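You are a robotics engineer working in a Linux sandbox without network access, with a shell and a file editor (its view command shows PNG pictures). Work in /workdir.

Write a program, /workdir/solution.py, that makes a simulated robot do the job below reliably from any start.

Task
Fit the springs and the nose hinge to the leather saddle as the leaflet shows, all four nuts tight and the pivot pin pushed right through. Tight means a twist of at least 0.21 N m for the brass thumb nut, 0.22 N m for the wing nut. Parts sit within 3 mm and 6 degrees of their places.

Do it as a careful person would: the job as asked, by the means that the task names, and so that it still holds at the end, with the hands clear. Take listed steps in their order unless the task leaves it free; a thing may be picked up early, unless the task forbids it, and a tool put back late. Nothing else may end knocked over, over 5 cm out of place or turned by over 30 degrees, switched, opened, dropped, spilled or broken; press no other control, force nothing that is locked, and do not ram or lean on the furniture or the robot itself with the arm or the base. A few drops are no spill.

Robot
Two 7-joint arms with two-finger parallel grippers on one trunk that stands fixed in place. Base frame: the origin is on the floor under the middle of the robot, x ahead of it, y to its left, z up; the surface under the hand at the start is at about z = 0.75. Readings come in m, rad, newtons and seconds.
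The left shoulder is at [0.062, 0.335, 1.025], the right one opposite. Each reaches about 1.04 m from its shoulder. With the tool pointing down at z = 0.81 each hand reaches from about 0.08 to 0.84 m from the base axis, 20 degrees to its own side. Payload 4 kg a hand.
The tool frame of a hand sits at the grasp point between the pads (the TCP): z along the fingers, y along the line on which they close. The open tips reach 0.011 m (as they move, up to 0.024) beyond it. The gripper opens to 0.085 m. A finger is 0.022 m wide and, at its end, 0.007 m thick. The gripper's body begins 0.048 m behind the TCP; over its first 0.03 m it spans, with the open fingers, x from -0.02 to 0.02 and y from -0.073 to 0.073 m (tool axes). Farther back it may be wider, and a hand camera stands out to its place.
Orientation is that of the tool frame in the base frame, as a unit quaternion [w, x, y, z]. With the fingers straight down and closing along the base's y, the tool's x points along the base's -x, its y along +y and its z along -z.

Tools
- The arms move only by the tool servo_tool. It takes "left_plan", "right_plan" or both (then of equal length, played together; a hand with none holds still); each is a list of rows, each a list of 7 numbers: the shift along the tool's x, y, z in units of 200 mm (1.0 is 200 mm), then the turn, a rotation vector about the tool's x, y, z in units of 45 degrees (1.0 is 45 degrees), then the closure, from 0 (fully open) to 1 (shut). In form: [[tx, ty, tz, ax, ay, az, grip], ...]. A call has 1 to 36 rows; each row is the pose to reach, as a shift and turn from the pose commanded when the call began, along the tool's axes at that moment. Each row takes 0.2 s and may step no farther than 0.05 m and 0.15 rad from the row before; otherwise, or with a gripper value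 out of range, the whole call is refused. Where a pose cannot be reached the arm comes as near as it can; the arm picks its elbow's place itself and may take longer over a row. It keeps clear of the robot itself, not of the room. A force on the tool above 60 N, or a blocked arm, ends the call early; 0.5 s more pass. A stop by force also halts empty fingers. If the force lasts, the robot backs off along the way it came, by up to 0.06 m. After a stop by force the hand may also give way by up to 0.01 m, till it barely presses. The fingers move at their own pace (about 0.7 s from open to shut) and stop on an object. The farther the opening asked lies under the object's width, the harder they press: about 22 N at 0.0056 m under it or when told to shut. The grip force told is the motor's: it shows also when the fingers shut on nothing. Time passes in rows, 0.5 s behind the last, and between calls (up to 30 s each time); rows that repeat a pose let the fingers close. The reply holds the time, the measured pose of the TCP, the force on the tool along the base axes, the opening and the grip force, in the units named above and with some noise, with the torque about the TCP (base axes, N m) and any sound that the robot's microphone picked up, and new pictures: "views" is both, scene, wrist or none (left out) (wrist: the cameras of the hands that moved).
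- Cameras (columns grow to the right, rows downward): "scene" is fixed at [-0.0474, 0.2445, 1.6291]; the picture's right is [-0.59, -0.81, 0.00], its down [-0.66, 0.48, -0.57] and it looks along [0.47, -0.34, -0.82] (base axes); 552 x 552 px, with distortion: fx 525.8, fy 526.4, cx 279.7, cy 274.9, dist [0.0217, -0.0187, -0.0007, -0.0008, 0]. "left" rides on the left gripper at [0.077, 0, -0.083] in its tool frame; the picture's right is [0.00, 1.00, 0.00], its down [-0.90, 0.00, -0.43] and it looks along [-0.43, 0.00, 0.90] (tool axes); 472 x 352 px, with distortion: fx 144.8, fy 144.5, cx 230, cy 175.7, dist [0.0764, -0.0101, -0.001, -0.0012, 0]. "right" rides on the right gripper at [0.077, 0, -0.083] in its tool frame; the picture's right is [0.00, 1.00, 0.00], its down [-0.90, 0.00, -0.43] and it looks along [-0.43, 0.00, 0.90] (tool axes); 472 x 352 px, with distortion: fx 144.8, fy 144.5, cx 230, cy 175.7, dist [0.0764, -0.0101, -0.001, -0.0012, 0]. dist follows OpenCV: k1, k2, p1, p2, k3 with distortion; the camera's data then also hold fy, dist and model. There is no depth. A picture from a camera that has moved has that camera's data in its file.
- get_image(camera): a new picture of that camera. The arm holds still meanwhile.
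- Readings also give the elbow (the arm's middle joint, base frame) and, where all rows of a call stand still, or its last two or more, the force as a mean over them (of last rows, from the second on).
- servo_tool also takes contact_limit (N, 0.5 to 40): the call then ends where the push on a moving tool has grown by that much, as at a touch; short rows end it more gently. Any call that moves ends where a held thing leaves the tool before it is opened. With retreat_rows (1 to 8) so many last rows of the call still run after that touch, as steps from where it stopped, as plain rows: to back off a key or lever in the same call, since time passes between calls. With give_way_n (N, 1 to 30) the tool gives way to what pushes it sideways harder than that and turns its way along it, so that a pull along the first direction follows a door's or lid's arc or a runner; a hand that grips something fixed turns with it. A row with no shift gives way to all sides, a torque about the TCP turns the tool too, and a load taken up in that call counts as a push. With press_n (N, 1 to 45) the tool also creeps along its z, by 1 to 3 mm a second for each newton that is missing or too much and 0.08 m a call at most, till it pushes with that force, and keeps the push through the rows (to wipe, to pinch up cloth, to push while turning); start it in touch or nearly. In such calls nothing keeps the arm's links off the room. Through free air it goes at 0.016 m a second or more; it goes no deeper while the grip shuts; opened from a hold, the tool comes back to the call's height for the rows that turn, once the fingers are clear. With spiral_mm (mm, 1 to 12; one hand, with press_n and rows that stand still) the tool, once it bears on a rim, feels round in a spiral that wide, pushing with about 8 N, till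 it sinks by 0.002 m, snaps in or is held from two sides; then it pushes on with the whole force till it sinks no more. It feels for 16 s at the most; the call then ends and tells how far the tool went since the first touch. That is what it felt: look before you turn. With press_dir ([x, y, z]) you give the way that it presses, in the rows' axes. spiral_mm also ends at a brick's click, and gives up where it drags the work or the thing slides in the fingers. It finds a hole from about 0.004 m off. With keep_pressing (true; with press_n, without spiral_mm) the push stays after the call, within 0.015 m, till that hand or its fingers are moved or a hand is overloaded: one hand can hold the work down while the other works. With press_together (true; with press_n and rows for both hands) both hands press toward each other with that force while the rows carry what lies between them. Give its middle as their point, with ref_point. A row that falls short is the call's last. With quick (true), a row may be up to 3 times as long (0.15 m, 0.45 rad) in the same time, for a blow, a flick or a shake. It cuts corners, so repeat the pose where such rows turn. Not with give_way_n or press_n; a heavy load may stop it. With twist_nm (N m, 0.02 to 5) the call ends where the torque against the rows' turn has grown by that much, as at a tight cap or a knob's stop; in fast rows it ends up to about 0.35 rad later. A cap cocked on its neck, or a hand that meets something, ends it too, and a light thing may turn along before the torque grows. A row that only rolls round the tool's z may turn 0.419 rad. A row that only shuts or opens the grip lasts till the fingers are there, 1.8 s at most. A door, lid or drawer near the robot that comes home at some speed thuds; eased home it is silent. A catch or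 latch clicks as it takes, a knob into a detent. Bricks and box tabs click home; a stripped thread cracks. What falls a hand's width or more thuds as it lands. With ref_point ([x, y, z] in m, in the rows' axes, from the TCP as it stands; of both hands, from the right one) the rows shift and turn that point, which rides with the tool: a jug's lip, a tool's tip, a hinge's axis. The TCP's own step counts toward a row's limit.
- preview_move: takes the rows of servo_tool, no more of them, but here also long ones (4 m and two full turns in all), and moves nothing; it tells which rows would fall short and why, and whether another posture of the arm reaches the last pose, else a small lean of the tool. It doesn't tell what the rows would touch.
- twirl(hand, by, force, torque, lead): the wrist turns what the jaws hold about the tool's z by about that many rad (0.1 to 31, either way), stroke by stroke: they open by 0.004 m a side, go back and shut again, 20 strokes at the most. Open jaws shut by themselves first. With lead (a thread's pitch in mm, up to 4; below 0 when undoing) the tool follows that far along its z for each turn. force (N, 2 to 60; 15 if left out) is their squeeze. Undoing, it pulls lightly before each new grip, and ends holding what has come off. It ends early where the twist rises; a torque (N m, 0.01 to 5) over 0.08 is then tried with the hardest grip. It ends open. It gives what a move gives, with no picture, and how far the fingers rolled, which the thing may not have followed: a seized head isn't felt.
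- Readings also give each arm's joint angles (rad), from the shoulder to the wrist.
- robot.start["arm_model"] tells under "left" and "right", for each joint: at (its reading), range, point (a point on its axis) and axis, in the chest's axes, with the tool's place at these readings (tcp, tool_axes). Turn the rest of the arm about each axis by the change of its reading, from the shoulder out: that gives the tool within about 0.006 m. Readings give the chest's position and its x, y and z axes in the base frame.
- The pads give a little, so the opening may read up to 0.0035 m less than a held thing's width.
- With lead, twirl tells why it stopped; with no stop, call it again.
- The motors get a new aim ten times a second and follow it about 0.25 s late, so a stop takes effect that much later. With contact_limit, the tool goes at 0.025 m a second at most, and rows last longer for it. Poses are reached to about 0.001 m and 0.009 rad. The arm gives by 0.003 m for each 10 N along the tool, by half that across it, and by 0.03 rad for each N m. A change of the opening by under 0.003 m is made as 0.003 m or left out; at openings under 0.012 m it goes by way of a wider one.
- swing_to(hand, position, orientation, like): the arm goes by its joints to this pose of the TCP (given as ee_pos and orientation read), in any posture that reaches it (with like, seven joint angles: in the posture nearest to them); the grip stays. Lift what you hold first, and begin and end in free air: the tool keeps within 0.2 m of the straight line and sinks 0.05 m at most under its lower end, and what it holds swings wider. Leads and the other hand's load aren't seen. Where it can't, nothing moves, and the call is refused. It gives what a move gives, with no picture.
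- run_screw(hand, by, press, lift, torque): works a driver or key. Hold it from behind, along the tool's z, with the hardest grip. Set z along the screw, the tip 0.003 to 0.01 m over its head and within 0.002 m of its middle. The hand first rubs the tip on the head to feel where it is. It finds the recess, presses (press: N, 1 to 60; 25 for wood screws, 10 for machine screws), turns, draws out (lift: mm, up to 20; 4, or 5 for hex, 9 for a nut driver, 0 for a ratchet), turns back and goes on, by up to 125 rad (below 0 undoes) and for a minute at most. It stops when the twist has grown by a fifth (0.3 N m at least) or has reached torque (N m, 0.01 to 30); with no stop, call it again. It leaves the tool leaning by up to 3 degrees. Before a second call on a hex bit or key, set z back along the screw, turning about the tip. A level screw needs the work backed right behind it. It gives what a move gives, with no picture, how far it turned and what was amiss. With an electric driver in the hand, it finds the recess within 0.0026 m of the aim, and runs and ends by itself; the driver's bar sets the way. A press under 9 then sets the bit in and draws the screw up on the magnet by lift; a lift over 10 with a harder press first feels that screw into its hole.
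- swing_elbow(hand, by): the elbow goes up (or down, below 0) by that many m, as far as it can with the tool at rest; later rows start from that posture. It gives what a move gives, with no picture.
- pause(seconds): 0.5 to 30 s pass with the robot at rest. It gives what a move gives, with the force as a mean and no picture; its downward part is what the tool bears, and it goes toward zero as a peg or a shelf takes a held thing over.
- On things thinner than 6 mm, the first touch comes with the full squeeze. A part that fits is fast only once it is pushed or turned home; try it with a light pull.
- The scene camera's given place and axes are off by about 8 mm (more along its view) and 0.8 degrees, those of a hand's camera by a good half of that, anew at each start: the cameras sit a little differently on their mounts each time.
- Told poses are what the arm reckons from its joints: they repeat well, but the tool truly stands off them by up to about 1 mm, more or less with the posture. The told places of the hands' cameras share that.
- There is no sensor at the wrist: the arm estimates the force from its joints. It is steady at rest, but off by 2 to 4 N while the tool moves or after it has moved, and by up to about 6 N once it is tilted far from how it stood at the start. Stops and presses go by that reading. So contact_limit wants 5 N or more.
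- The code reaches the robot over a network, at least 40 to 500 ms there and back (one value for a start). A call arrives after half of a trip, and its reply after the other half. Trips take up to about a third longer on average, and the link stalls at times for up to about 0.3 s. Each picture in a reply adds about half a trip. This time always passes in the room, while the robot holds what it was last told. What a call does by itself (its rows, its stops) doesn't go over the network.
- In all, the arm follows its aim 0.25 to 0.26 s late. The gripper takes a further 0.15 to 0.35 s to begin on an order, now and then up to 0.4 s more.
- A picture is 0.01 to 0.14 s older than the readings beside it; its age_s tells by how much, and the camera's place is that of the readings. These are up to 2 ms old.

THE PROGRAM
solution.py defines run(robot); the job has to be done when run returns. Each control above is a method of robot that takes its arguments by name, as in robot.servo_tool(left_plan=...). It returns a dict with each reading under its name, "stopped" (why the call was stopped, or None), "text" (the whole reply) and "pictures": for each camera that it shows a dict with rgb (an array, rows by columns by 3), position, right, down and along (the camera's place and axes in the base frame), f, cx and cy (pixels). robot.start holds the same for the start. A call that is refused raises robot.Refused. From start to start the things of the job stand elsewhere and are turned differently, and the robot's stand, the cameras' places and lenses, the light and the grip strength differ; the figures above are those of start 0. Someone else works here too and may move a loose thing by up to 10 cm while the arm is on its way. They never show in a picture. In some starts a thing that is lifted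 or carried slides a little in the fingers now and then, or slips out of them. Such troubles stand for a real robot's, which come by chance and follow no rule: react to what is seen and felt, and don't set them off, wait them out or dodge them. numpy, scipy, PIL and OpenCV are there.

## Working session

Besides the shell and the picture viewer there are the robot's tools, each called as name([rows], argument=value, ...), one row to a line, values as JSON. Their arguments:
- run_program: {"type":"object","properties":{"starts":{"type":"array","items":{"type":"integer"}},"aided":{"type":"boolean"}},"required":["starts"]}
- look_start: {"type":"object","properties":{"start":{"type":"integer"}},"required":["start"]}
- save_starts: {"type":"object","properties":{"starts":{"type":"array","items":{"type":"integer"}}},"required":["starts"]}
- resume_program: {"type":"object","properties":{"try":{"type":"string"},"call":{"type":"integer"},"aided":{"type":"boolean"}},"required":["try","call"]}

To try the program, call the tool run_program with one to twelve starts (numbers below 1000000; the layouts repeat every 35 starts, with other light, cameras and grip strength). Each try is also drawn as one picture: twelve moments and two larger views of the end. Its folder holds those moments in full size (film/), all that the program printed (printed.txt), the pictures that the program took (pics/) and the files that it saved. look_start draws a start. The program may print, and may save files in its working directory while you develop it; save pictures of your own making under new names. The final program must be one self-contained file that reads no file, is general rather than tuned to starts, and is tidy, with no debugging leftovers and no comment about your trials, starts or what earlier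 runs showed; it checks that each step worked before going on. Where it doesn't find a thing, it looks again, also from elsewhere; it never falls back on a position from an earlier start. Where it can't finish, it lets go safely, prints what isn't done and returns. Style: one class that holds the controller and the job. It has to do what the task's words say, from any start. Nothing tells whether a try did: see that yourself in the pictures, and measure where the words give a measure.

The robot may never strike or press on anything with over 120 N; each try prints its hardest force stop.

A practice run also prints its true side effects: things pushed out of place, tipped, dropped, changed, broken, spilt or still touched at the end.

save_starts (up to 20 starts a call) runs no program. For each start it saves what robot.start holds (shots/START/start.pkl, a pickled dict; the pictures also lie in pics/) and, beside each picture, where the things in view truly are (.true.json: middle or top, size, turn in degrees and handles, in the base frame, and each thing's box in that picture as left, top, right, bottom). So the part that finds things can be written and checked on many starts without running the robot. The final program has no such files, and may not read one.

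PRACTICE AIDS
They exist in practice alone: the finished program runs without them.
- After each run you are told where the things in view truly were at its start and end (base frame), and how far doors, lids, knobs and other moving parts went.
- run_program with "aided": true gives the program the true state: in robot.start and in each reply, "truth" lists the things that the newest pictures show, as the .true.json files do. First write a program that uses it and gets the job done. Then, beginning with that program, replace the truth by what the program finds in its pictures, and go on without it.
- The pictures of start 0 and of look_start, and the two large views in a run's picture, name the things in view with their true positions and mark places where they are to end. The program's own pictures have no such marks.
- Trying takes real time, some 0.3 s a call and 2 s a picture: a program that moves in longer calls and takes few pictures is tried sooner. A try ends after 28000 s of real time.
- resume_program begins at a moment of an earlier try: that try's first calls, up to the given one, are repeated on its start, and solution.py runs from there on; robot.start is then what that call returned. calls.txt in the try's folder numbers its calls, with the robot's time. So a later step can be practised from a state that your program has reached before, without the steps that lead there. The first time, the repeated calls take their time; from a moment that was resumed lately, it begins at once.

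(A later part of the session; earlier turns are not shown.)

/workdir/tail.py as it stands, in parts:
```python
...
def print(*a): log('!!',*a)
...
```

run_program(starts=[474,526,527,529,530,533,534,535])

```text
start 474: the program ran to its end; ended at 2211 s after 972 calls; force stops 0; side effects: none; picture: runs/072_start474/film.png
truly, at the start (base frame, m): coil spring middle [0.743, 0.076, 0.784], turned 103.0 degrees; spring cup middle [0.374, 0.227, 0.757], turned 128.0 degrees; thick leather washer middle [0.54, 0.17, 0.77], turned -90.0 degrees; coil spring middle [0.786, 0.182, 0.784], turned -75.0 degrees; spring cup middle [0.677, 0.187, 0.767], turned -117.0 degrees; thick leather washer middle [0.54, 0.105, 0.77], turned -90.0 degrees; spring cross bar middle [0.68, -0.492, 0.784], turned -172.0 degrees; thick leather washer middle [0.475, 0.17, 0.77], turned -90.0 degrees; hinge spacer middle [0.711, 0.347, 0.755], turned -127.0 degrees; thick leather washer middle [0.475, 0.105, 0.77], turned -90.0 degrees; hinge spacer middle [0.436, 0.141, 0.765], turned 80.0 degrees; nose hinge middle [0.516, -0.441, 0.78], turned -173.0 degrees; pivot block middle [0.612, -0.588, 0.777], turned 66.0 degrees; pivot pin middle [0.693, -0.352, 0.78], turned -81.0 degrees; brass thumb nut middle [0.675, 0.247, 0.767], turned -90.0 degrees; brass thumb nut middle [0.566, 0.244, 0.767], turned 129.0 degrees
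truly, at the end (base frame, m): coil spring middle [0.656, -0.196, 0.833], turned 49.0 degrees; spring cup middle [0.654, -0.046, 0.868], turned 170.0 degrees; coil spring middle [0.655, -0.046, 0.833], turned -76.0 degrees; spring cup middle [0.656, -0.196, 0.868], turned -123.0 degrees; thick leather washer middle [0.577, -0.121, 0.799], turned -155.0 degrees; spring cross bar middle [0.656, -0.121, 0.897], turned -89.0 degrees; thick leather washer middle [0.52, -0.122, 0.799], turned -105.0 degrees; nose hinge middle [0.522, -0.122, 0.827], turned -90.0 degrees; pivot block middle [0.467, -0.123, 0.844], turned 91.0 degrees; pivot pin middle [0.467, -0.127, 0.828], turned -90.0 degrees; brass thumb nut middle [0.655, -0.195, 0.894], turned 35.0 degrees; brass thumb nut middle [0.654, -0.045, 0.894], turned 85.0 degrees; wing nut middle [0.577, -0.121, 0.828], turned -45.0 degrees; wing nut middle [0.521, -0.121, 0.828], turned 32.0 degrees; rib board middle [0.602, -0.409, 0.765], turned -82.0 degrees
All parts are fitted and all four nuts are tight.

start 526: the program ran to its end; ended at 2531 s after 1105 calls; force stops 0; side effects: none; picture: runs/072_start526/film.png
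truly, at the start (base frame, m): coil spring middle [0.691, 0.201, 0.784], turned -106.0 degrees; spring cup middle [0.369, 0.169, 0.758], turned -33.0 degrees; thick leather washer middle [0.49, 0.27, 0.77], turned -90.0 degrees; coil spring middle [0.638, 0.257, 0.794], turned -84.0 degrees; spring cup middle [0.735, 0.283, 0.757], turned -67.0 degrees; thick leather washer middle [0.49, 0.205, 0.77], turned -90.0 degrees; spring cross bar middle [0.698, -0.288, 0.766], turned -88.0 degrees; thick leather washer middle [0.425, 0.27, 0.77], turned -90.0 degrees; hinge spacer middle [0.429, 0.44, 0.755], turned 42.0 degrees; thick leather washer middle [0.425, 0.205, 0.77], turned -90.0 degrees; hinge spacer middle [0.791, 0.417, 0.755], turned 106.0 degrees; nose hinge middle [0.486, -0.357, 0.782], turned -90.0 degrees; pivot block middle [0.532, -0.19, 0.763], turned -81.0 degrees; pivot pin middle [0.62, -0.303, 0.78], turned -90.0 degrees; brass thumb nut middle [0.625, 0.347, 0.767], turned -90.0 degrees; brass thumb nut middle [0.557, 0.347, 0.767], turned -90.0 degrees
truly, at the end (base frame, m): coil spring middle [0.606, -0.094, 0.833], turned -130.0 degrees; spring cup middle [0.605, -0.095, 0.868], turned -33.0 degrees; coil spring middle [0.605, 0.054, 0.833], turned -89.0 degrees; spring cup middle [0.605, 0.055, 0.868], turned -77.0 degrees; thick leather washer middle [0.527, -0.019, 0.799], turned -91.0 degrees; spring cross bar middle [0.606, -0.021, 0.897], turned -90.0 degrees; thick leather washer middle [0.471, -0.019, 0.799], turned -130.0 degrees; nose hinge middle [0.472, -0.019, 0.827], turned -91.0 degrees; pivot block middle [0.417, -0.017, 0.844], turned 89.0 degrees; pivot pin middle [0.417, -0.023, 0.828], turned -91.0 degrees; brass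 thumb nut middle [0.605, -0.095, 0.894], turned -171.0 degrees; brass thumb nut middle [0.605, 0.055, 0.894], turned 104.0 degrees; wing nut middle [0.527, -0.02, 0.828], turned -7.0 degrees; wing nut middle [0.471, -0.019, 0.828], turned 19.0 degrees; rib board middle [0.519, -0.347, 0.765], turned -90.0 degrees; peg board middle [0.525, 0.275, 0.76], turned -90.0 degrees
spacer on the rear nose stud: the spacer seems to have moved.
spacer on the rear nose stud: the spacer is no longer where it was.
wing nut on the rear nose stud: the wing nut slipped out of the fingers.
spring cup on the left long stud: the spring cup seems to have moved.
leather washer on the left long stud: the leather washer seems to have moved.
All parts are fitted and all four nuts are tight.

start 527: the program ran to its end; ended at 2100 s after 956 calls; force stops 0; side effects: none; picture: runs/072_start527/film.png
truly, at the start (base frame, m): coil spring middle [0.57, 0.229, 0.794], turned 14.0 degrees; spring cup middle [0.322, 0.376, 0.757], turned -40.0 degrees; thick leather washer middle [0.438, 0.205, 0.77], turned -89.0 degrees; coil spring middle [0.67, 0.25, 0.784], turned 25.0 degrees; spring cup middle [0.563, 0.12, 0.767], turned -53.0 degrees; thick leather washer middle [0.439, 0.14, 0.77], turned -89.0 degrees; spring cross bar middle [0.572, -0.505, 0.77], turned 5.0 degrees; thick leather washer middle [0.373, 0.204, 0.77], turned -89.0 degrees; hinge spacer middle [0.499, 0.376, 0.755], turned -139.0 degrees; thick leather washer middle [0.374, 0.139, 0.77], turned -89.0 degrees; hinge spacer middle [0.659, 0.137, 0.755], turned -172.0 degrees; nose hinge middle [0.509, -0.394, 0.782], turned -85.0 degrees; pivot block middle [0.694, -0.2, 0.777], turned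 -103.0 degrees; pivot pin middle [0.638, -0.329, 0.78], turned -85.0 degrees; brass thumb nut middle [0.571, 0.284, 0.767], turned -89.0 degrees; brass thumb nut middle [0.503, 0.283, 0.767], turned -89.0 degrees
truly, at the end (base frame, m): coil spring middle [0.555, -0.145, 0.833], turned 129.0 degrees; spring cup middle [0.556, 0.005, 0.868], turned -46.0 degrees; coil spring middle [0.556, 0.005, 0.833], turned 20.0 degrees; spring cup middle [0.555, -0.145, 0.868], turned -60.0 degrees; thick leather washer middle [0.478, -0.07, 0.799], turned -157.0 degrees; spring cross bar middle [0.555, -0.069, 0.897], turned 89.0 degrees; thick leather washer middle [0.422, -0.068, 0.799], turned -162.0 degrees; nose hinge middle [0.423, -0.068, 0.827], turned -91.0 degrees; pivot block middle [0.367, -0.066, 0.844], turned -91.0 degrees; pivot pin middle [0.367, -0.072, 0.828], turned -91.0 degrees; brass thumb nut middle [0.555, -0.145, 0.894], turned 92.0 degrees; brass thumb nut middle [0.556, 0.005, 0.894], turned -115.0 degrees; wing nut middle [0.422, -0.068, 0.828], turned 173.0 degrees; wing nut middle [0.478, -0.069, 0.828], turned -41.0 degrees; rib board middle [0.543, -0.381, 0.765], turned -85.0 degrees
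pivot block in the clevis: the pivot block slipped out of the fingers.
spring cup on the left long stud: the spring cup seems to have moved.
cross bar on the long studs: the cross bar seems to have moved.
cross bar on the long studs: the cross bar is no longer where it was.
All parts are fitted and all four nuts are tight.

start 529: the program ran to its end; ended at 2293 s after 1003 calls; force stops 0; side effects: none; picture: runs/072_start529/film.png
truly, at the start (base frame, m): coil spring middle [0.74, 0.218, 0.769], turned 22.0 degrees; spring cup middle [0.408, 0.43, 0.767], turned 155.0 degrees; thick leather washer middle [0.511, 0.331, 0.77], turned -88.0 degrees; coil spring middle [0.795, 0.304, 0.784], turned 108.0 degrees; spring cup middle [0.568, 0.535, 0.757], turned -144.0 degrees; thick leather washer middle [0.513, 0.266, 0.77], turned -88.0 degrees; spring cross bar middle [0.634, -0.448, 0.771], turned -144.0 degrees; thick leather washer middle [0.446, 0.329, 0.77], turned -88.0 degrees; hinge spacer middle [0.592, 0.343, 0.765], turned 164.0 degrees; thick leather washer middle [0.448, 0.264, 0.77], turned -88.0 degrees; hinge spacer middle [0.543, 0.187, 0.755], turned -88.0 degrees; nose hinge middle [0.531, -0.314, 0.782], turned -79.0 degrees; pivot block middle [0.56, -0.192, 0.787], turned 42.0 degrees; pivot pin middle [0.653, -0.235, 0.78], turned -79.0 degrees; brass thumb nut middle [0.663, 0.423, 0.767], turned -38.0 degrees; brass thumb nut middle [0.575, 0.41, 0.767], turned -88.0 degrees
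truly, at the end (base frame, m): coil spring middle [0.653, -0.044, 0.833], turned -30.0 degrees; spring cup middle [0.653, -0.044, 0.868], turned -154.0 degrees; thick leather washer middle [0.652, -0.044, 0.878], turned 158.0 degrees; coil spring middle [0.654, 0.106, 0.833], turned 109.0 degrees; spring cup middle [0.654, 0.106, 0.868], turned 150.0 degrees; thick leather washer middle [0.575, 0.032, 0.799], turned -83.0 degrees; spring cross bar middle [0.655, 0.03, 0.897], turned -91.0 degrees; thick leather washer middle [0.655, 0.105, 0.878], turned -97.0 degrees; thick leather washer middle [0.52, 0.033, 0.799], turned -126.0 degrees; nose hinge middle [0.521, 0.032, 0.827], turned -91.0 degrees; pivot block middle [0.466, 0.033, 0.844], turned 89.0 degrees; pivot pin middle [0.465, 0.028, 0.828], turned -91.0 degrees; brass thumb nut middle [0.655, 0.105, 0.894], turned 40.0 degrees; brass thumb nut middle [0.653, -0.045, 0.894], turned 17.0 degrees; wing nut middle [0.576, 0.032, 0.828], turned -13.0 degrees; wing nut middle [0.52, 0.032, 0.828], turned -135.0 degrees
spring cup on the left long stud: the spring cup slipped out of the fingers.
cross bar on the long studs: the cross bar seems to have moved.
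cross bar on the long studs: the cross bar is no longer where it was.
All parts are fitted and all four nuts are tight.

start 530: the program ran to its end; ended at 2592 s after 1125 calls; force stops 0; side effects: none; picture: runs/072_start530/film.png
truly, at the start (base frame, m): coil spring middle [0.625, 0.155, 0.794], turned -90.0 degrees; spring cup middle [0.359, 0.317, 0.757], turned -97.0 degrees; thick leather washer middle [0.49, 0.22, 0.77], turned -90.0 degrees; coil spring middle [0.825, 0.113, 0.784], turned -99.0 degrees; spring cup middle [0.763, 0.087, 0.757], turned -87.0 degrees; thick leather washer middle [0.49, 0.155, 0.77], turned -90.0 degrees; spring cross bar middle [0.594, -0.517, 0.766], turned -3.0 degrees; thick leather washer middle [0.425, 0.22, 0.77], turned -90.0 degrees; hinge spacer middle [0.626, 0.345, 0.758], turned 1.0 degrees; thick leather washer middle [0.425, 0.155, 0.77], turned -90.0 degrees; hinge spacer middle [0.674, 0.208, 0.758], turned 87.0 degrees; nose hinge middle [0.469, -0.408, 0.782], turned 74.0 degrees; pivot block middle [0.585, -0.233, 0.777], turned 38.0 degrees; pivot pin middle [0.647, -0.325, 0.78], turned -90.0 degrees; brass thumb nut middle [0.625, 0.297, 0.767], turned -90.0 degrees; brass thumb nut middle [0.557, 0.297, 0.767], turned -90.0 degrees
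truly, at the end (base frame, m): coil spring middle [0.604, -0.146, 0.833], turned -3.0 degrees; spring cup middle [0.605, 0.005, 0.868], turned -96.0 degrees; thick leather washer middle [0.604, -0.144, 0.878], turned -101.0 degrees; coil spring middle [0.605, 0.004, 0.833], turned -122.0 degrees; spring cup middle [0.604, -0.145, 0.868], turned -56.0 degrees; thick leather washer middle [0.527, -0.07, 0.799], turned -116.0 degrees; spring cross bar middle [0.605, -0.07, 0.897], turned -90.0 degrees; thick leather washer middle [0.606, 0.005, 0.878], turned -98.0 degrees; hinge spacer middle [0.472, -0.069, 0.807], turned -113.0 degrees; thick leather washer middle [0.471, -0.07, 0.799], turned -87.0 degrees; hinge spacer middle [0.527, -0.07, 0.807], turned 139.0 degrees; nose hinge middle [0.472, -0.069, 0.827], turned -91.0 degrees; pivot block middle [0.417, -0.067, 0.844], turned 89.0 degrees; pivot pin middle [0.416, -0.073, 0.828], turned -92.0 degrees; brass thumb nut middle [0.604, -0.145, 0.894], turned 17.0 degrees; brass thumb nut middle [0.605, 0.005, 0.894], turned -110.0 degrees
nose hinge on the nose studs: the nose hinge slipped out of the fingers.
nose hinge on the nose studs: the nose hinge slipped out of the fingers.
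wing nut on the rear nose stud: the wing nut slipped out of the fingers.
wing nut on the rear nose stud: the wing nut is no longer where it was.
spring on the right long stud: the spring slipped out of the fingers.
All parts are fitted and all four nuts are tight.

start 533: the program ran to its end; ended at 2198 s after 957 calls; force stops 0; side effects: none; picture: runs/072_start533/film.png
truly, at the start (base frame, m): coil spring middle [0.685, 0.074, 0.794], turned 12.0 degrees; spring cup middle [0.509, 0.048, 0.758], turned -81.0 degrees; thick leather washer middle [0.54, 0.17, 0.77], turned -90.0 degrees; coil spring middle [0.77, 0.172, 0.784], turned -60.0 degrees; spring cup middle [0.768, 0.29, 0.757], turned 158.0 degrees; thick leather washer middle [0.54, 0.105, 0.77], turned -90.0 degrees; spring cross bar middle [0.554, -0.55, 0.775], turned 167.0 degrees; thick leather washer middle [0.475, 0.17, 0.77], turned -90.0 degrees; hinge spacer middle [0.401, 0.227, 0.755], turned 151.0 degrees; thick leather washer middle [0.475, 0.105, 0.77], turned -90.0 degrees; hinge spacer middle [0.424, 0.073, 0.758], turned 91.0 degrees; nose hinge middle [0.537, -0.424, 0.782], turned -80.0 degrees; pivot block middle [0.403, -0.17, 0.777], turned -165.0 degrees; pivot pin middle [0.64, -0.347, 0.78], turned -71.0 degrees; brass thumb nut middle [0.675, 0.247, 0.767], turned -90.0 degrees; brass thumb nut middle [0.607, 0.247, 0.767], turned -90.0 degrees
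truly, at the end (base frame, m): coil spring middle [0.656, -0.196, 0.833], turned 50.0 degrees; spring cup middle [0.655, -0.196, 0.868], turned -46.0 degrees; thick leather washer middle [0.655, -0.196, 0.878], turned -79.0 degrees; coil spring middle [0.655, -0.046, 0.833], turned -59.0 degrees; spring cup middle [0.655, -0.046, 0.868], turned 112.0 degrees; thick leather washer middle [0.577, -0.121, 0.799], turned -22.0 degrees; spring cross bar middle [0.655, -0.121, 0.897], turned 90.0 degrees; thick leather washer middle [0.655, -0.045, 0.878], turned -84.0 degrees; hinge spacer middle [0.521, -0.12, 0.807], turned -165.0 degrees; thick leather washer middle [0.521, -0.12, 0.799], turned 155.0 degrees; hinge spacer middle [0.577, -0.121, 0.807], turned -67.0 degrees; nose hinge middle [0.523, -0.121, 0.827], turned -90.0 degrees; pivot block middle [0.467, -0.121, 0.844], turned 88.0 degrees; pivot pin middle [0.467, -0.126, 0.829], turned -90.0 degrees; brass thumb nut middle [0.655, -0.196, 0.894], turned -33.0 degrees; brass thumb nut middle [0.655, -0.046, 0.894], turned -105.0 degrees
wing nut on the front nose stud: the wing nut seems to have moved.
wing nut on the front nose stud: the wing nut is no longer where it was.
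All parts are fitted and all four nuts are tight.

start 534: the program ran to its end; ended at 2162 s after 990 calls; force stops 0; side effects: none; picture: runs/072_start534/film.png
truly, at the start (base frame, m): coil spring middle [0.726, 0.181, 0.784], turned -135.0 degrees; spring cup middle [0.473, 0.452, 0.757], turned -107.0 degrees; thick leather washer middle [0.49, 0.27, 0.77], turned -90.0 degrees; coil spring middle [0.703, 0.309, 0.769], turned 91.0 degrees; spring cup middle [0.35, 0.304, 0.757], turned 53.0 degrees; thick leather washer middle [0.49, 0.205, 0.77], turned -90.0 degrees; spring cross bar middle [0.536, -0.477, 0.773], turned 133.0 degrees; thick leather washer middle [0.425, 0.27, 0.77], turned -90.0 degrees; hinge spacer middle [0.593, 0.186, 0.765], turned 58.0 degrees; thick leather washer middle [0.425, 0.205, 0.77], turned -90.0 degrees; hinge spacer middle [0.717, 0.121, 0.755], turned -179.0 degrees; nose hinge middle [0.539, -0.34, 0.782], turned -100.0 degrees; pivot block middle [0.354, -0.125, 0.777], turned 151.0 degrees; pivot pin middle [0.681, -0.311, 0.78], turned -100.0 degrees; brass thumb nut middle [0.751, 0.376, 0.757], turned 171.0 degrees; brass thumb nut middle [0.535, 0.346, 0.767], turned -108.0 degrees
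truly, at the end (base frame, m): coil spring middle [0.605, -0.094, 0.833], turned -102.0 degrees; spring cup middle [0.606, 0.055, 0.868], turned -111.0 degrees; coil spring middle [0.607, 0.055, 0.833], turned 167.0 degrees; spring cup middle [0.604, -0.094, 0.868], turned 63.0 degrees; thick leather washer middle [0.527, -0.018, 0.799], turned -68.0 degrees; spring cross bar middle [0.605, -0.019, 0.897], turned 90.0 degrees; thick leather washer middle [0.471, -0.019, 0.799], turned -145.0 degrees; nose hinge middle [0.472, -0.019, 0.827], turned -91.0 degrees; pivot block middle [0.417, -0.019, 0.844], turned 90.0 degrees; pivot pin middle [0.417, -0.023, 0.828], turned -91.0 degrees; brass thumb nut middle [0.606, 0.055, 0.894], turned 67.0 degrees; brass thumb nut middle [0.604, -0.095, 0.894], turned 141.0 degrees; wing nut middle [0.527, -0.019, 0.828], turned -54.0 degrees; wing nut middle [0.471, -0.018, 0.828], turned 7.0 degrees; rib board middle [0.574, -0.336, 0.765], turned -100.0 degrees; peg board middle [0.525, 0.275, 0.76], turned -90.0 degrees
spacer on the front nose stud: the spacer seems to have moved.
spacer on the front nose stud: the spacer is no longer where it was.
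All parts are fitted and all four nuts are tight.

start 535: the program ran to its end; ended at 2073 s after 929 calls; force stops 0; side effects: none; picture: runs/072_start535/film.png
truly, at the start (base frame, m): coil spring middle [0.788, 0.132, 0.784], turned -74.0 degrees; spring cup middle [0.743, 0.335, 0.757], turned -168.0 degrees; thick leather washer middle [0.521, 0.149, 0.77], turned -93.0 degrees; coil spring middle [0.749, 0.213, 0.784], turned 67.0 degrees; spring cup middle [0.41, 0.213, 0.762], turned 65.0 degrees; thick leather washer middle [0.517, 0.084, 0.77], turned -93.0 degrees; spring cross bar middle [0.602, -0.577, 0.772], turned -129.0 degrees; thick leather washer middle [0.456, 0.153, 0.77], turned -93.0 degrees; hinge spacer middle [0.617, 0.297, 0.755], turned -1.0 degrees; thick leather washer middle [0.453, 0.088, 0.77], turned -93.0 degrees; hinge spacer middle [0.704, 0.262, 0.758], turned -179.0 degrees; nose hinge middle [0.514, -0.422, 0.782], turned -87.0 degrees; pivot block middle [0.769, -0.231, 0.777], turned 116.0 degrees; pivot pin middle [0.646, -0.361, 0.78], turned -87.0 degrees; brass thumb nut middle [0.66, 0.218, 0.767], turned -93.0 degrees; brass thumb nut middle [0.592, 0.222, 0.767], turned -93.0 degrees
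truly, at the end (base frame, m): coil spring middle [0.654, -0.194, 0.833], turned -72.0 degrees; spring cup middle [0.656, -0.045, 0.868], turned 75.0 degrees; coil spring middle [0.656, -0.046, 0.833], turned 72.0 degrees; spring cup middle [0.654, -0.194, 0.868], turned 168.0 degrees; thick leather washer middle [0.578, -0.12, 0.799], turned -160.0 degrees; spring cross bar middle [0.656, -0.12, 0.897], turned -90.0 degrees; thick leather washer middle [0.656, -0.044, 0.878], turned -138.0 degrees; hinge spacer middle [0.522, -0.118, 0.807], turned -11.0 degrees; thick leather washer middle [0.521, -0.118, 0.799], turned -23.0 degrees; hinge spacer middle [0.577, -0.119, 0.807], turned 35.0 degrees; nose hinge middle [0.523, -0.119, 0.827], turned -91.0 degrees; pivot block middle [0.467, -0.118, 0.844], turned 88.0 degrees; pivot pin middle [0.467, -0.123, 0.828], turned -91.0 degrees; brass thumb nut middle [0.654, -0.195, 0.894], turned 128.0 degrees; brass thumb nut middle [0.656, -0.045, 0.894], turned 56.0 degrees; wing nut middle [0.577, -0.119, 0.828], turned 125.0 degrees
thumb nut on the left long stud: the thumb nut slipped out of the fingers.
All parts are fitted and all four nuts are tight.
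```

```bash
cd /workdir; cat > last.py <<'E'
import glob,cv2,sys,numpy as np
rows=[]
for d in sorted(glob.glob(f'/workdir/runs/{sys.argv[1]}_*')):
    f=sorted(glob.glob(d+'/pics/*.png'),key=lambda p:int(p.split('/')[-1].split('_')[0]))
    im=cv2.imread(f[-2])[:230,130:472]; im=cv2.resize(im,None,fx=1.2,fy=1.2); cv2.putText(im,d[-3:],(5,20),0,0.7,(0,255,255),2); rows.append(im)
    print(d[-3:],'twirls',open(d+'/calls.txt').read().count('twirl'))
rows+=[np.zeros_like(rows[0])]*(-len(rows)%3)
cv2.imwrite('/workdir/v/a.png',np.vstack([np.hstack(rows[i:i+3]) for i in range(0,len(rows),3)]))
E
python3 last.py 072
```

```text
474 twirls 2
526 twirls 2
527 twirls 2
529 twirls 3
530 twirls 3
533 twirls 2
534 twirls 4
535 twirls 4
```

View /workdir/v/a.png

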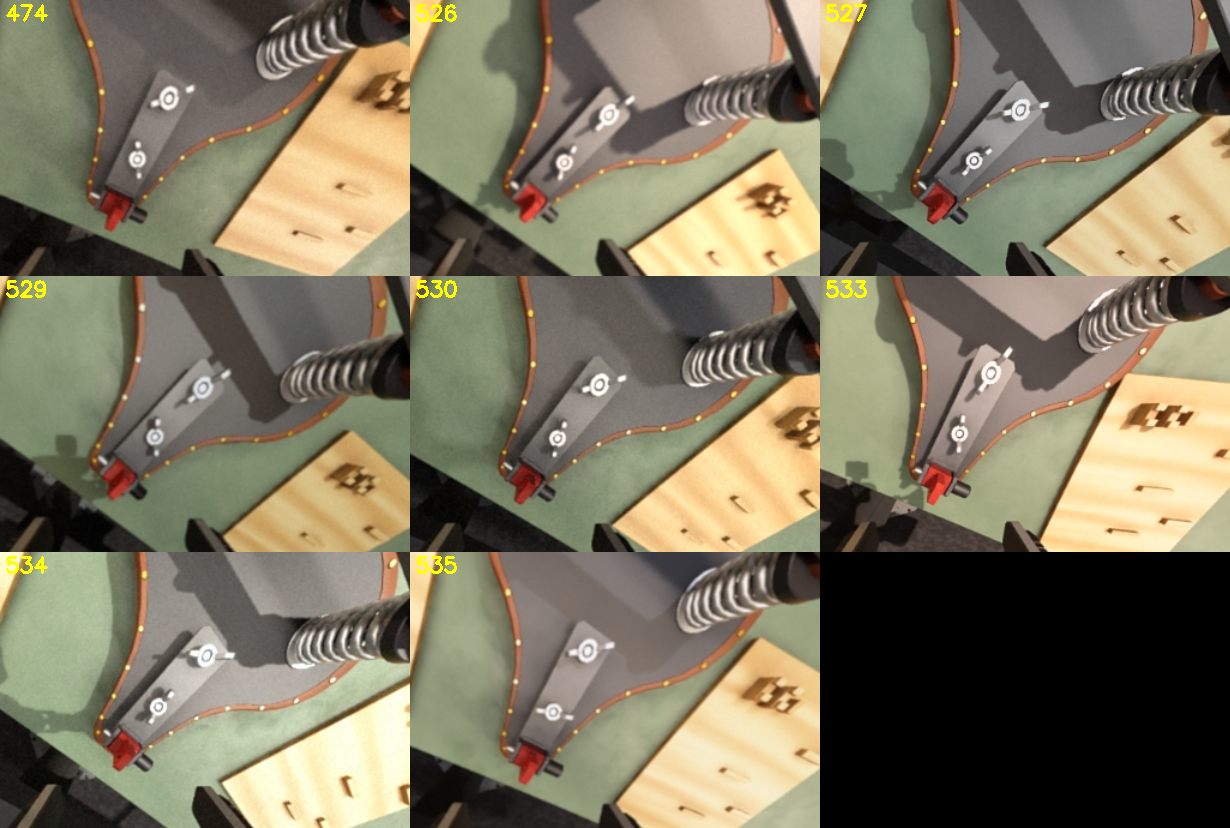

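```bash
cd /workdir && for d in runs/068_* runs/069_* runs/072_*; do echo $d $(grep twirl $d/calls.txt | cut -d' ' -f1); done
```

```text
runs/068_start400 964 1046
runs/068_start405 897 983
runs/068_start409 838 920
runs/068_start413 812 894 896
runs/068_start418 809 811 893
runs/068_start423 892 974
runs/068_start426 947 1062
runs/068_start432 996 1079
runs/069_start455 873 955
runs/069_start462 810 901
runs/069_start468 911 998
runs/069_start469 954 1036
runs/069_start474
runs/069_start477 906 1016
runs/069_start481 781 896
runs/069_start485 860 942
runs/072_start474 864 949
runs/072_start526 999 1081
runs/072_start527 851 933
runs/072_start529 896 978 980
runs/072_start530 1017 1099 1101
runs/072_start533 844 930
runs/072_start534 878 880 964 966
runs/072_start535 783 785 898 900
```

run_program(starts=[536,541,542,543,546,548,550,552])

```text
start 536: the program ran to its end; ended at 2002 s after 893 calls; force stops 0; side effects: none; picture: runs/073_start536/film.png
truly, at the start (base frame, m): coil spring middle [0.646, 0.17, 0.784], turned -15.0 degrees; spring cup middle [0.514, 0.214, 0.767], turned 60.0 degrees; thick leather washer middle [0.4, 0.187, 0.77], turned -86.0 degrees; coil spring middle [0.725, 0.275, 0.784], turned -75.0 degrees; spring cup middle [0.517, 0.412, 0.757], turned 89.0 degrees; thick leather washer middle [0.404, 0.122, 0.77], turned -86.0 degrees; spring cross bar middle [0.372, -0.418, 0.779], turned -7.0 degrees; thick leather washer middle [0.335, 0.183, 0.77], turned -86.0 degrees; hinge spacer middle [0.519, 0.366, 0.755], turned 94.0 degrees; thick leather washer middle [0.339, 0.118, 0.77], turned -86.0 degrees; hinge spacer middle [0.418, 0.403, 0.755], turned 6.0 degrees; nose hinge middle [0.459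, -0.369, 0.782], turned -101.0 degrees; pivot block middle [0.67, -0.35, 0.774], turned 171.0 degrees; pivot pin middle [0.601, -0.341, 0.78], turned -101.0 degrees; brass thumb nut middle [0.53, 0.272, 0.767], turned -86.0 degrees; brass thumb nut middle [0.462, 0.268, 0.767], turned -86.0 degrees
truly, at the end (base frame, m): spring cup middle [0.554, -0.145, 0.868], turned 60.0 degrees; coil spring middle [0.554, 0.005, 0.833], turned -75.0 degrees; spring cup middle [0.554, 0.005, 0.868], turned 60.0 degrees; thick leather washer middle [0.477, -0.07, 0.799], turned -74.0 degrees; spring cross bar middle [0.555, -0.071, 0.897], turned -90.0 degrees; thick leather washer middle [0.421, -0.071, 0.799], turned 172.0 degrees; nose hinge middle [0.422, -0.071, 0.827], turned -91.0 degrees; pivot block middle [0.366, -0.07, 0.844], turned 90.0 degrees; pivot pin middle [0.366, -0.075, 0.828], turned -91.0 degrees; brass thumb nut middle [0.555, -0.145, 0.894], turned 112.0 degrees; brass thumb nut middle [0.554, 0.005, 0.894], turned -165.0 degrees; wing nut middle [0.42, -0.071, 0.828], turned -162.0 degrees; wing nut middle [0.476, -0.07, 0.828], turned -37.0 degrees; rib board middle [0.494, -0.366, 0.765], turned -101.0 degrees
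thumb nut on the left long stud: the thumb nut slipped out of the fingers.
All parts are fitted and all four nuts are tight.

start 541: the program ran to its end; ended at 2014 s after 947 calls; force stops 0; side effects: none; picture: runs/073_start541/film.png
truly, at the start (base frame, m): coil spring middle [0.575, 0.105, 0.794], turned -90.0 degrees; spring cup middle [0.673, -0.005, 0.757], turned 116.0 degrees; thick leather washer middle [0.44, 0.17, 0.77], turned -90.0 degrees; coil spring middle [0.724, 0.149, 0.784], turned -24.0 degrees; spring cup middle [0.673, 0.223, 0.757], turned 149.0 degrees; thick leather washer middle [0.44, 0.105, 0.77], turned -90.0 degrees; spring cross bar middle [0.516, -0.507, 0.784], turned -12.0 degrees; thick leather washer middle [0.375, 0.17, 0.77], turned -90.0 degrees; hinge spacer middle [0.305, 0.202, 0.755], turned 65.0 degrees; thick leather washer middle [0.375, 0.105, 0.77], turned -90.0 degrees; hinge spacer middle [0.351, 0.259, 0.765], turned 171.0 degrees; nose hinge middle [0.486, -0.434, 0.782], turned -102.0 degrees; pivot block middle [0.415, -0.327, 0.787], turned -122.0 degrees; pivot pin middle [0.629, -0.41, 0.78], turned -102.0 degrees; brass thumb nut middle [0.575, 0.247, 0.767], turned -90.0 degrees; brass thumb nut middle [0.507, 0.247, 0.767], turned -90.0 degrees
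truly, at the end (base frame, m): coil spring middle [0.553, -0.194, 0.833], turned 41.0 degrees; spring cup middle [0.554, -0.194, 0.868], turned 119.0 degrees; coil spring middle [0.555, -0.045, 0.833], turned -33.0 degrees; spring cup middle [0.555, -0.044, 0.868], turned 147.0 degrees; thick leather washer middle [0.476, -0.12, 0.799], turned -79.0 degrees; spring cross bar middle [0.555, -0.12, 0.897], turned -90.0 degrees; thick leather washer middle [0.555, -0.045, 0.878], turned -79.0 degrees; hinge spacer middle [0.477, -0.119, 0.807], turned 50.0 degrees; thick leather washer middle [0.421, -0.119, 0.799], turned 172.0 degrees; hinge spacer middle [0.421, -0.119, 0.807], turned 64.0 degrees; nose hinge middle [0.421, -0.12, 0.827], turned -91.0 degrees; pivot block middle [0.366, -0.118, 0.844], turned -90.0 degrees; pivot pin middle [0.366, -0.124, 0.828], turned -91.0 degrees; brass thumb nut middle [0.554, -0.195, 0.894], turned -61.0 degrees; brass thumb nut middle [0.555, -0.045, 0.894], turned -165.0 degrees; wing nut middle [0.476, -0.119, 0.828], turned 121.0 degrees
spring on the left long stud: the spring seems to have moved.
spring on the left long stud: the spring is no longer where it was.
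All parts are fitted and all four nuts are tight.

start 542: the program ran to its end; ended at 2638 s after 1019 calls; force stops 0; side effects: none; picture: runs/073_start542/film.png
truly, at the start (base frame, m): coil spring middle [0.772, 0.176, 0.784], turned -174.0 degrees; spring cup middle [0.62, 0.285, 0.767], turned 9.0 degrees; thick leather washer middle [0.54, 0.32, 0.77], turned -90.0 degrees; coil spring middle [0.746, 0.303, 0.784], turned 46.0 degrees; spring cup middle [0.854, 0.433, 0.757], turned -29.0 degrees; thick leather washer middle [0.54, 0.255, 0.77], turned -90.0 degrees; spring cross bar middle [0.729, -0.37, 0.779], turned -7.0 degrees; thick leather washer middle [0.475, 0.32, 0.77], turned -90.0 degrees; hinge spacer middle [0.64, 0.192, 0.755], turned -13.0 degrees; thick leather washer middle [0.475, 0.255, 0.77], turned -90.0 degrees; hinge spacer middle [0.406, 0.306, 0.755], turned -168.0 degrees; nose hinge middle [0.584, -0.287, 0.782], turned -96.0 degrees; pivot block middle [0.622, -0.133, 0.777], turned -84.0 degrees; pivot pin middle [0.724, -0.247, 0.78], turned -96.0 degrees; brass thumb nut middle [0.675, 0.397, 0.767], turned -90.0 degrees; brass thumb nut middle [0.607, 0.397, 0.767], turned -90.0 degrees
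truly, at the end (base frame, m): coil spring middle [0.655, -0.045, 0.833], turned -180.0 degrees; spring cup middle [0.655, -0.045, 0.868], turned 18.0 degrees; coil spring middle [0.655, 0.105, 0.833], turned 39.0 degrees; spring cup middle [0.655, 0.104, 0.868], turned -10.0 degrees; thick leather washer middle [0.577, 0.03, 0.799], turned -94.0 degrees; spring cross bar middle [0.655, 0.031, 0.897], turned 90.0 degrees; hinge spacer middle [0.578, 0.03, 0.807], turned -8.0 degrees; thick leather washer middle [0.522, 0.03, 0.799], turned -77.0 degrees; nose hinge middle [0.523, 0.03, 0.827], turned -91.0 degrees; pivot block middle [0.467, 0.032, 0.844], turned -91.0 degrees; pivot pin middle [0.467, 0.027, 0.828], turned -91.0 degrees; brass thumb nut middle [0.655, -0.045, 0.894], turned -128.0 degrees; brass thumb nut middle [0.656, 0.105, 0.894], turned -86.0 degrees; wing nut middle [0.577, 0.03, 0.828], turned -45.0 degrees; wing nut middle [0.521, 0.03, 0.828], turned 32.0 degrees; peg board middle [0.575, 0.325, 0.76], turned -90.0 degrees
spring cup on the left long stud: the spring cup slipped out of the fingers.
All parts are fitted and all four nuts are tight.

start 543: the program ran to its end; ended at 2187 s after 1032 calls; force stops 0; side effects: none; picture: runs/073_start543/film.png
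truly, at the start (base frame, m): coil spring middle [0.646, 0.027, 0.794], turned -44.0 degrees; spring cup middle [0.468, 0.204, 0.767], turned 35.0 degrees; thick leather washer middle [0.49, 0.12, 0.77], turned -90.0 degrees; coil spring middle [0.745, 0.171, 0.784], turned -9.0 degrees; spring cup middle [0.687, 0.269, 0.757], turned -138.0 degrees; thick leather washer middle [0.49, 0.055, 0.77], turned -90.0 degrees; spring cross bar middle [0.707, -0.424, 0.766], turned -100.0 degrees; thick leather washer middle [0.425, 0.12, 0.77], turned -90.0 degrees; hinge spacer middle [0.47, -0.007, 0.755], turned 166.0 degrees; thick leather washer middle [0.425, 0.055, 0.77], turned -90.0 degrees; hinge spacer middle [0.688, 0.095, 0.755], turned 113.0 degrees; nose hinge middle [0.47, -0.513, 0.782], turned -85.0 degrees; pivot block middle [0.394, -0.344, 0.762], turned 169.0 degrees; pivot pin middle [0.599, -0.447, 0.78], turned -85.0 degrees; brass thumb nut middle [0.625, 0.197, 0.767], turned -90.0 degrees; brass thumb nut middle [0.557, 0.197, 0.767], turned -90.0 degrees
truly, at the end (base frame, m): coil spring middle [0.603, -0.245, 0.833], turned 25.0 degrees; spring cup middle [0.604, -0.245, 0.868], turned 90.0 degrees; thick leather washer middle [0.604, -0.245, 0.878], turned -21.0 degrees; coil spring middle [0.604, -0.095, 0.833], turned -9.0 degrees; spring cup middle [0.605, -0.095, 0.868], turned -138.0 degrees; thick leather washer middle [0.526, -0.171, 0.799], turned -136.0 degrees; spring cross bar middle [0.605, -0.17, 0.897], turned -90.0 degrees; thick leather washer middle [0.47, -0.171, 0.799], turned -113.0 degrees; nose hinge middle [0.471, -0.171, 0.827], turned -91.0 degrees; pivot block middle [0.416, -0.169, 0.844], turned -90.0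 degrees; pivot pin middle [0.416, -0.175, 0.828], turned -91.0 degrees; brass thumb nut middle [0.604, -0.245, 0.894], turned -57.0 degrees; brass thumb nut middle [0.604, -0.095, 0.894], turned 38.0 degrees; wing nut middle [0.526, -0.17, 0.828], turned -57.0 degrees; wing nut middle [0.47, -0.17, 0.828], turned -160.0 degrees; rib board middle [0.501, -0.5, 0.765], turned -85.0 degrees
pivot block in the clevis: the pivot block slipped out of the fingers.
All parts are fitted and all four nuts are tight.

start 546: the program ran to its end; ended at 2342 s after 1036 calls; force stops 0; side effects: none; picture: runs/073_start546/film.png
truly, at the start (base frame, m): coil spring middle [0.651, 0.183, 0.769], turned 90.0 degrees; spring cup middle [0.34, 0.429, 0.757], turned 148.0 degrees; thick leather washer middle [0.44, 0.27, 0.77], turned -90.0 degrees; coil spring middle [0.61, 0.282, 0.794], turned 169.0 degrees; spring cup middle [0.452, 0.446, 0.757], turned 173.0 degrees; thick leather washer middle [0.44, 0.205, 0.77], turned -90.0 degrees; spring cross bar middle [0.478, -0.444, 0.783], turned -155.0 degrees; thick leather washer middle [0.375, 0.27, 0.77], turned -90.0 degrees; hinge spacer middle [0.485, 0.287, 0.765], turned -117.0 degrees; thick leather washer middle [0.375, 0.205, 0.77], turned -90.0 degrees; hinge spacer middle [0.532, 0.264, 0.765], turned -14.0 degrees; nose hinge middle [0.49, -0.376, 0.782], turned -73.0 degrees; pivot block middle [0.692, -0.108, 0.777], turned -47.0 degrees; pivot pin middle [0.602, -0.284, 0.78], turned -73.0 degrees; brass thumb nut middle [0.575, 0.347, 0.767], turned -90.0 degrees; brass thumb nut middle [0.507, 0.347, 0.767], turned -90.0 degrees
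truly, at the end (base frame, m): coil spring middle [0.553, 0.055, 0.833], turned -175.0 degrees; spring cup middle [0.554, 0.055, 0.868], turned 143.0 degrees; coil spring middle [0.553, -0.094, 0.833], turned 166.0 degrees; thick leather washer middle [0.476, -0.018, 0.799], turned -70.0 degrees; spring cross bar middle [0.554, -0.02, 0.897], turned -90.0 degrees; hinge spacer middle [0.42, -0.018, 0.807], turned -124.0 degrees; thick leather washer middle [0.419, -0.018, 0.799], turned -114.0 degrees; hinge spacer middle [0.476, -0.019, 0.807], turned -13.0 degrees; nose hinge middle [0.421, -0.018, 0.827], turned -92.0 degrees; pivot block middle [0.365, -0.016, 0.844], turned 89.0 degrees; pivot pin middle [0.365, -0.021, 0.828], turned -92.0 degrees; brass thumb nut middle [0.553, -0.095, 0.894], turned -143.0 degrees; brass thumb nut middle [0.554, 0.055, 0.894], turned 97.0 degrees; wing nut middle [0.475, -0.019, 0.828], turned 175.0 degrees; wing nut middle [0.419, -0.018, 0.828], turned 11.0 degrees; rib board middle [0.533, -0.356, 0.765], turned -76.0 degrees
spring on the right long stud: the spring is no longer where it was.
spring on the right long stud: the spring is nowhere near its last place.
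spring on the left long stud: the spring is no longer where it was.
spring on the left long stud: the spring is nowhere near its last place.
All parts are fitted and all four nuts are tight.

start 548: the program ran to its end; ended at 2642 s after 1078 calls; force stops 0; side effects: none; picture: runs/073_start548/film.png
truly, at the start (base frame, m): coil spring middle [0.78, 0.008, 0.784], turned -74.0 degrees; spring cup middle [0.404, 0.244, 0.757], turned -159.0 degrees; thick leather washer middle [0.54, 0.17, 0.77], turned -90.0 degrees; coil spring middle [0.675, 0.125, 0.794], turned 32.0 degrees; spring cup middle [0.763, 0.097, 0.757], turned -173.0 degrees; thick leather washer middle [0.54, 0.105, 0.77], turned -90.0 degrees; spring cross bar middle [0.614, -0.583, 0.773], turned -3.0 degrees; thick leather washer middle [0.475, 0.17, 0.77], turned -90.0 degrees; hinge spacer middle [0.424, 0.072, 0.755], turned -22.0 degrees; thick leather washer middle [0.475, 0.105, 0.77], turned -90.0 degrees; hinge spacer middle [0.463, 0.331, 0.755], turned -30.0 degrees; nose hinge middle [0.563, -0.474, 0.782], turned -77.0 degrees; pivot block middle [0.673, -0.282, 0.777], turned 109.0 degrees; pivot pin middle [0.682, -0.391, 0.78], turned -77.0 degrees; brass thumb nut middle [0.725, 0.235, 0.761], turned -97.0 degrees; brass thumb nut middle [0.559, 0.219, 0.767], turned 38.0 degrees
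truly, at the end (base frame, m): coil spring middle [0.655, -0.195, 0.833], turned -105.0 degrees; spring cup middle [0.655, -0.046, 0.868], turned -75.0 degrees; coil spring middle [0.656, -0.046, 0.833], turned 30.0 degrees; spring cup middle [0.655, -0.196, 0.868], turned -179.0 degrees; thick leather washer middle [0.577, -0.121, 0.799], turned -94.0 degrees; spring cross bar middle [0.655, -0.121, 0.897], turned -90.0 degrees; thick leather washer middle [0.655, -0.046, 0.878], turned -80.0 degrees; thick leather washer middle [0.521, -0.12, 0.799], turned -148.0 degrees; nose hinge middle [0.522, -0.12, 0.827], turned -91.0 degrees; pivot block middle [0.467, -0.119, 0.844], turned 89.0 degrees; pivot pin middle [0.466, -0.124, 0.828], turned -91.0 degrees; brass thumb nut middle [0.655, -0.045, 0.894], turned -152.0 degrees; brass thumb nut middle [0.655, -0.195, 0.894], turned -62.0 degrees; wing nut middle [0.577, -0.12, 0.828], turned -37.0 degrees; wing nut middle [0.521, -0.12, 0.828], turned -72.0 degrees; rib board middle [0.594, -0.456, 0.765], turned -77.0 degrees
All parts are fitted and all four nuts are tight.

start 550: the program ran to its end; ended at 2319 s after 961 calls; force stops 0; side effects: none; picture: runs/073_start550/film.png
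truly, at the start (base frame, m): coil spring middle [0.809, 0.149, 0.784], turned 62.0 degrees; spring cup middle [0.7, 0.102, 0.759], turned -8.0 degrees; thick leather washer middle [0.59, 0.22, 0.77], turned -90.0 degrees; coil spring middle [0.86, 0.212, 0.784], turned 174.0 degrees; spring cup middle [0.728, 0.401, 0.757], turned 134.0 degrees; thick leather washer middle [0.59, 0.155, 0.77], turned -90.0 degrees; spring cross bar middle [0.598, -0.495, 0.772], turned 149.0 degrees; thick leather washer middle [0.525, 0.22, 0.77], turned -90.0 degrees; hinge spacer middle [0.534, 0.332, 0.765], turned 59.0 degrees; thick leather washer middle [0.525, 0.155, 0.77], turned -90.0 degrees; hinge spacer middle [0.442, 0.26, 0.755], turned 45.0 degrees; nose hinge middle [0.599, -0.36, 0.782], turned -86.0 degrees; pivot block middle [0.824, -0.116, 0.777], turned 130.0 degrees; pivot pin middle [0.729, -0.296, 0.78], turned -86.0 degrees; brass thumb nut middle [0.725, 0.297, 0.767], turned -90.0 degrees; brass thumb nut middle [0.657, 0.297, 0.767], turned -90.0 degrees
truly, at the end (base frame, m): coil spring middle [0.705, -0.145, 0.833], turned 75.0 degrees; spring cup middle [0.705, -0.144, 0.868], turned 29.0 degrees; coil spring middle [0.705, 0.006, 0.833], turned 180.0 degrees; spring cup middle [0.705, 0.006, 0.868], turned -173.0 degrees; thick leather washer middle [0.626, -0.069, 0.799], turned -100.0 degrees; spring cross bar middle [0.705, -0.069, 0.897], turned -90.0 degrees; thick leather washer middle [0.57, -0.069, 0.799], turned 153.0 degrees; nose hinge middle [0.572, -0.069, 0.827], turned -91.0 degrees; pivot block middle [0.517, -0.068, 0.844], turned 89.0 degrees; pivot pin middle [0.516, -0.073, 0.828], turned -91.0 degrees; brass thumb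 nut middle [0.704, -0.144, 0.894], turned -132.0 degrees; brass thumb nut middle [0.705, 0.006, 0.894], turned 139.0 degrees; wing nut middle [0.627, -0.069, 0.828], turned -9.0 degrees; wing nut middle [0.571, -0.068, 0.828], turned 122.0 degrees
wing nut on the front nose stud: the wing nut is no longer where it was.
All parts are fitted and all four nuts are tight.

start 552: the program ran to its end; ended at 2554 s after 998 calls; force stops 0; side effects: none; picture: runs/073_start552/film.png
truly, at the start (base frame, m): coil spring middle [0.768, 0.06, 0.784], turned -49.0 degrees; spring cup middle [0.419, 0.344, 0.757], turned -148.0 degrees; thick leather washer middle [0.54, 0.17, 0.77], turned -90.0 degrees; coil spring middle [0.76, 0.164, 0.768], turned -85.0 degrees; spring cup middle [0.411, 0.071, 0.757], turned 144.0 degrees; thick leather washer middle [0.54, 0.105, 0.77], turned -90.0 degrees; spring cross bar middle [0.741, -0.55, 0.773], turned 73.0 degrees; thick leather washer middle [0.475, 0.17, 0.77], turned -90.0 degrees; hinge spacer middle [0.669, 0.089, 0.765], turned 74.0 degrees; thick leather washer middle [0.475, 0.105, 0.77], turned -90.0 degrees; hinge spacer middle [0.752, 0.288, 0.755], turned 172.0 degrees; nose hinge middle [0.594, -0.458, 0.782], turned -72.0 degrees; pivot block middle [0.494, -0.397, 0.787], turned 112.0 degrees; pivot pin middle [0.705, -0.365, 0.78], turned -72.0 degrees; brass thumb nut middle [0.805, 0.231, 0.757], turned 59.0 degrees; brass thumb nut middle [0.607, 0.247, 0.767], turned -90.0 degrees
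truly, at the end (base frame, m): coil spring middle [0.654, -0.195, 0.833], turned -87.0 degrees; spring cup middle [0.654, -0.046, 0.868], turned -155.0 degrees; thick leather washer middle [0.654, -0.195, 0.878], turned 73.0 degrees; coil spring middle [0.655, -0.046, 0.833], turned -32.0 degrees; spring cup middle [0.654, -0.195, 0.868], turned -89.0 degrees; thick leather washer middle [0.576, -0.12, 0.799], turned -78.0 degrees; spring cross bar middle [0.654, -0.12, 0.897], turned 90.0 degrees; thick leather washer middle [0.653, -0.045, 0.878], turned -95.0 degrees; hinge spacer middle [0.577, -0.12, 0.807], turned 79.0 degrees; thick leather washer middle [0.52, -0.121, 0.799], turned -56.0 degrees; hinge spacer middle [0.52, -0.121, 0.807], turned 173.0 degrees; nose hinge middle [0.521, -0.121, 0.827], turned -91.0 degrees; pivot block middle [0.466, -0.12, 0.844], turned -89.0 degrees; pivot pin middle [0.465, -0.125, 0.828], turned -91.0 degrees; brass thumb nut middle [0.654, -0.045, 0.894], turned -33.0 degrees; brass thumb nut middle [0.654, -0.195, 0.894], turned -62.0 degrees
spacer on the front nose stud: the spacer slipped out of the fingers.
All parts are fitted and all four nuts are tight.
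```

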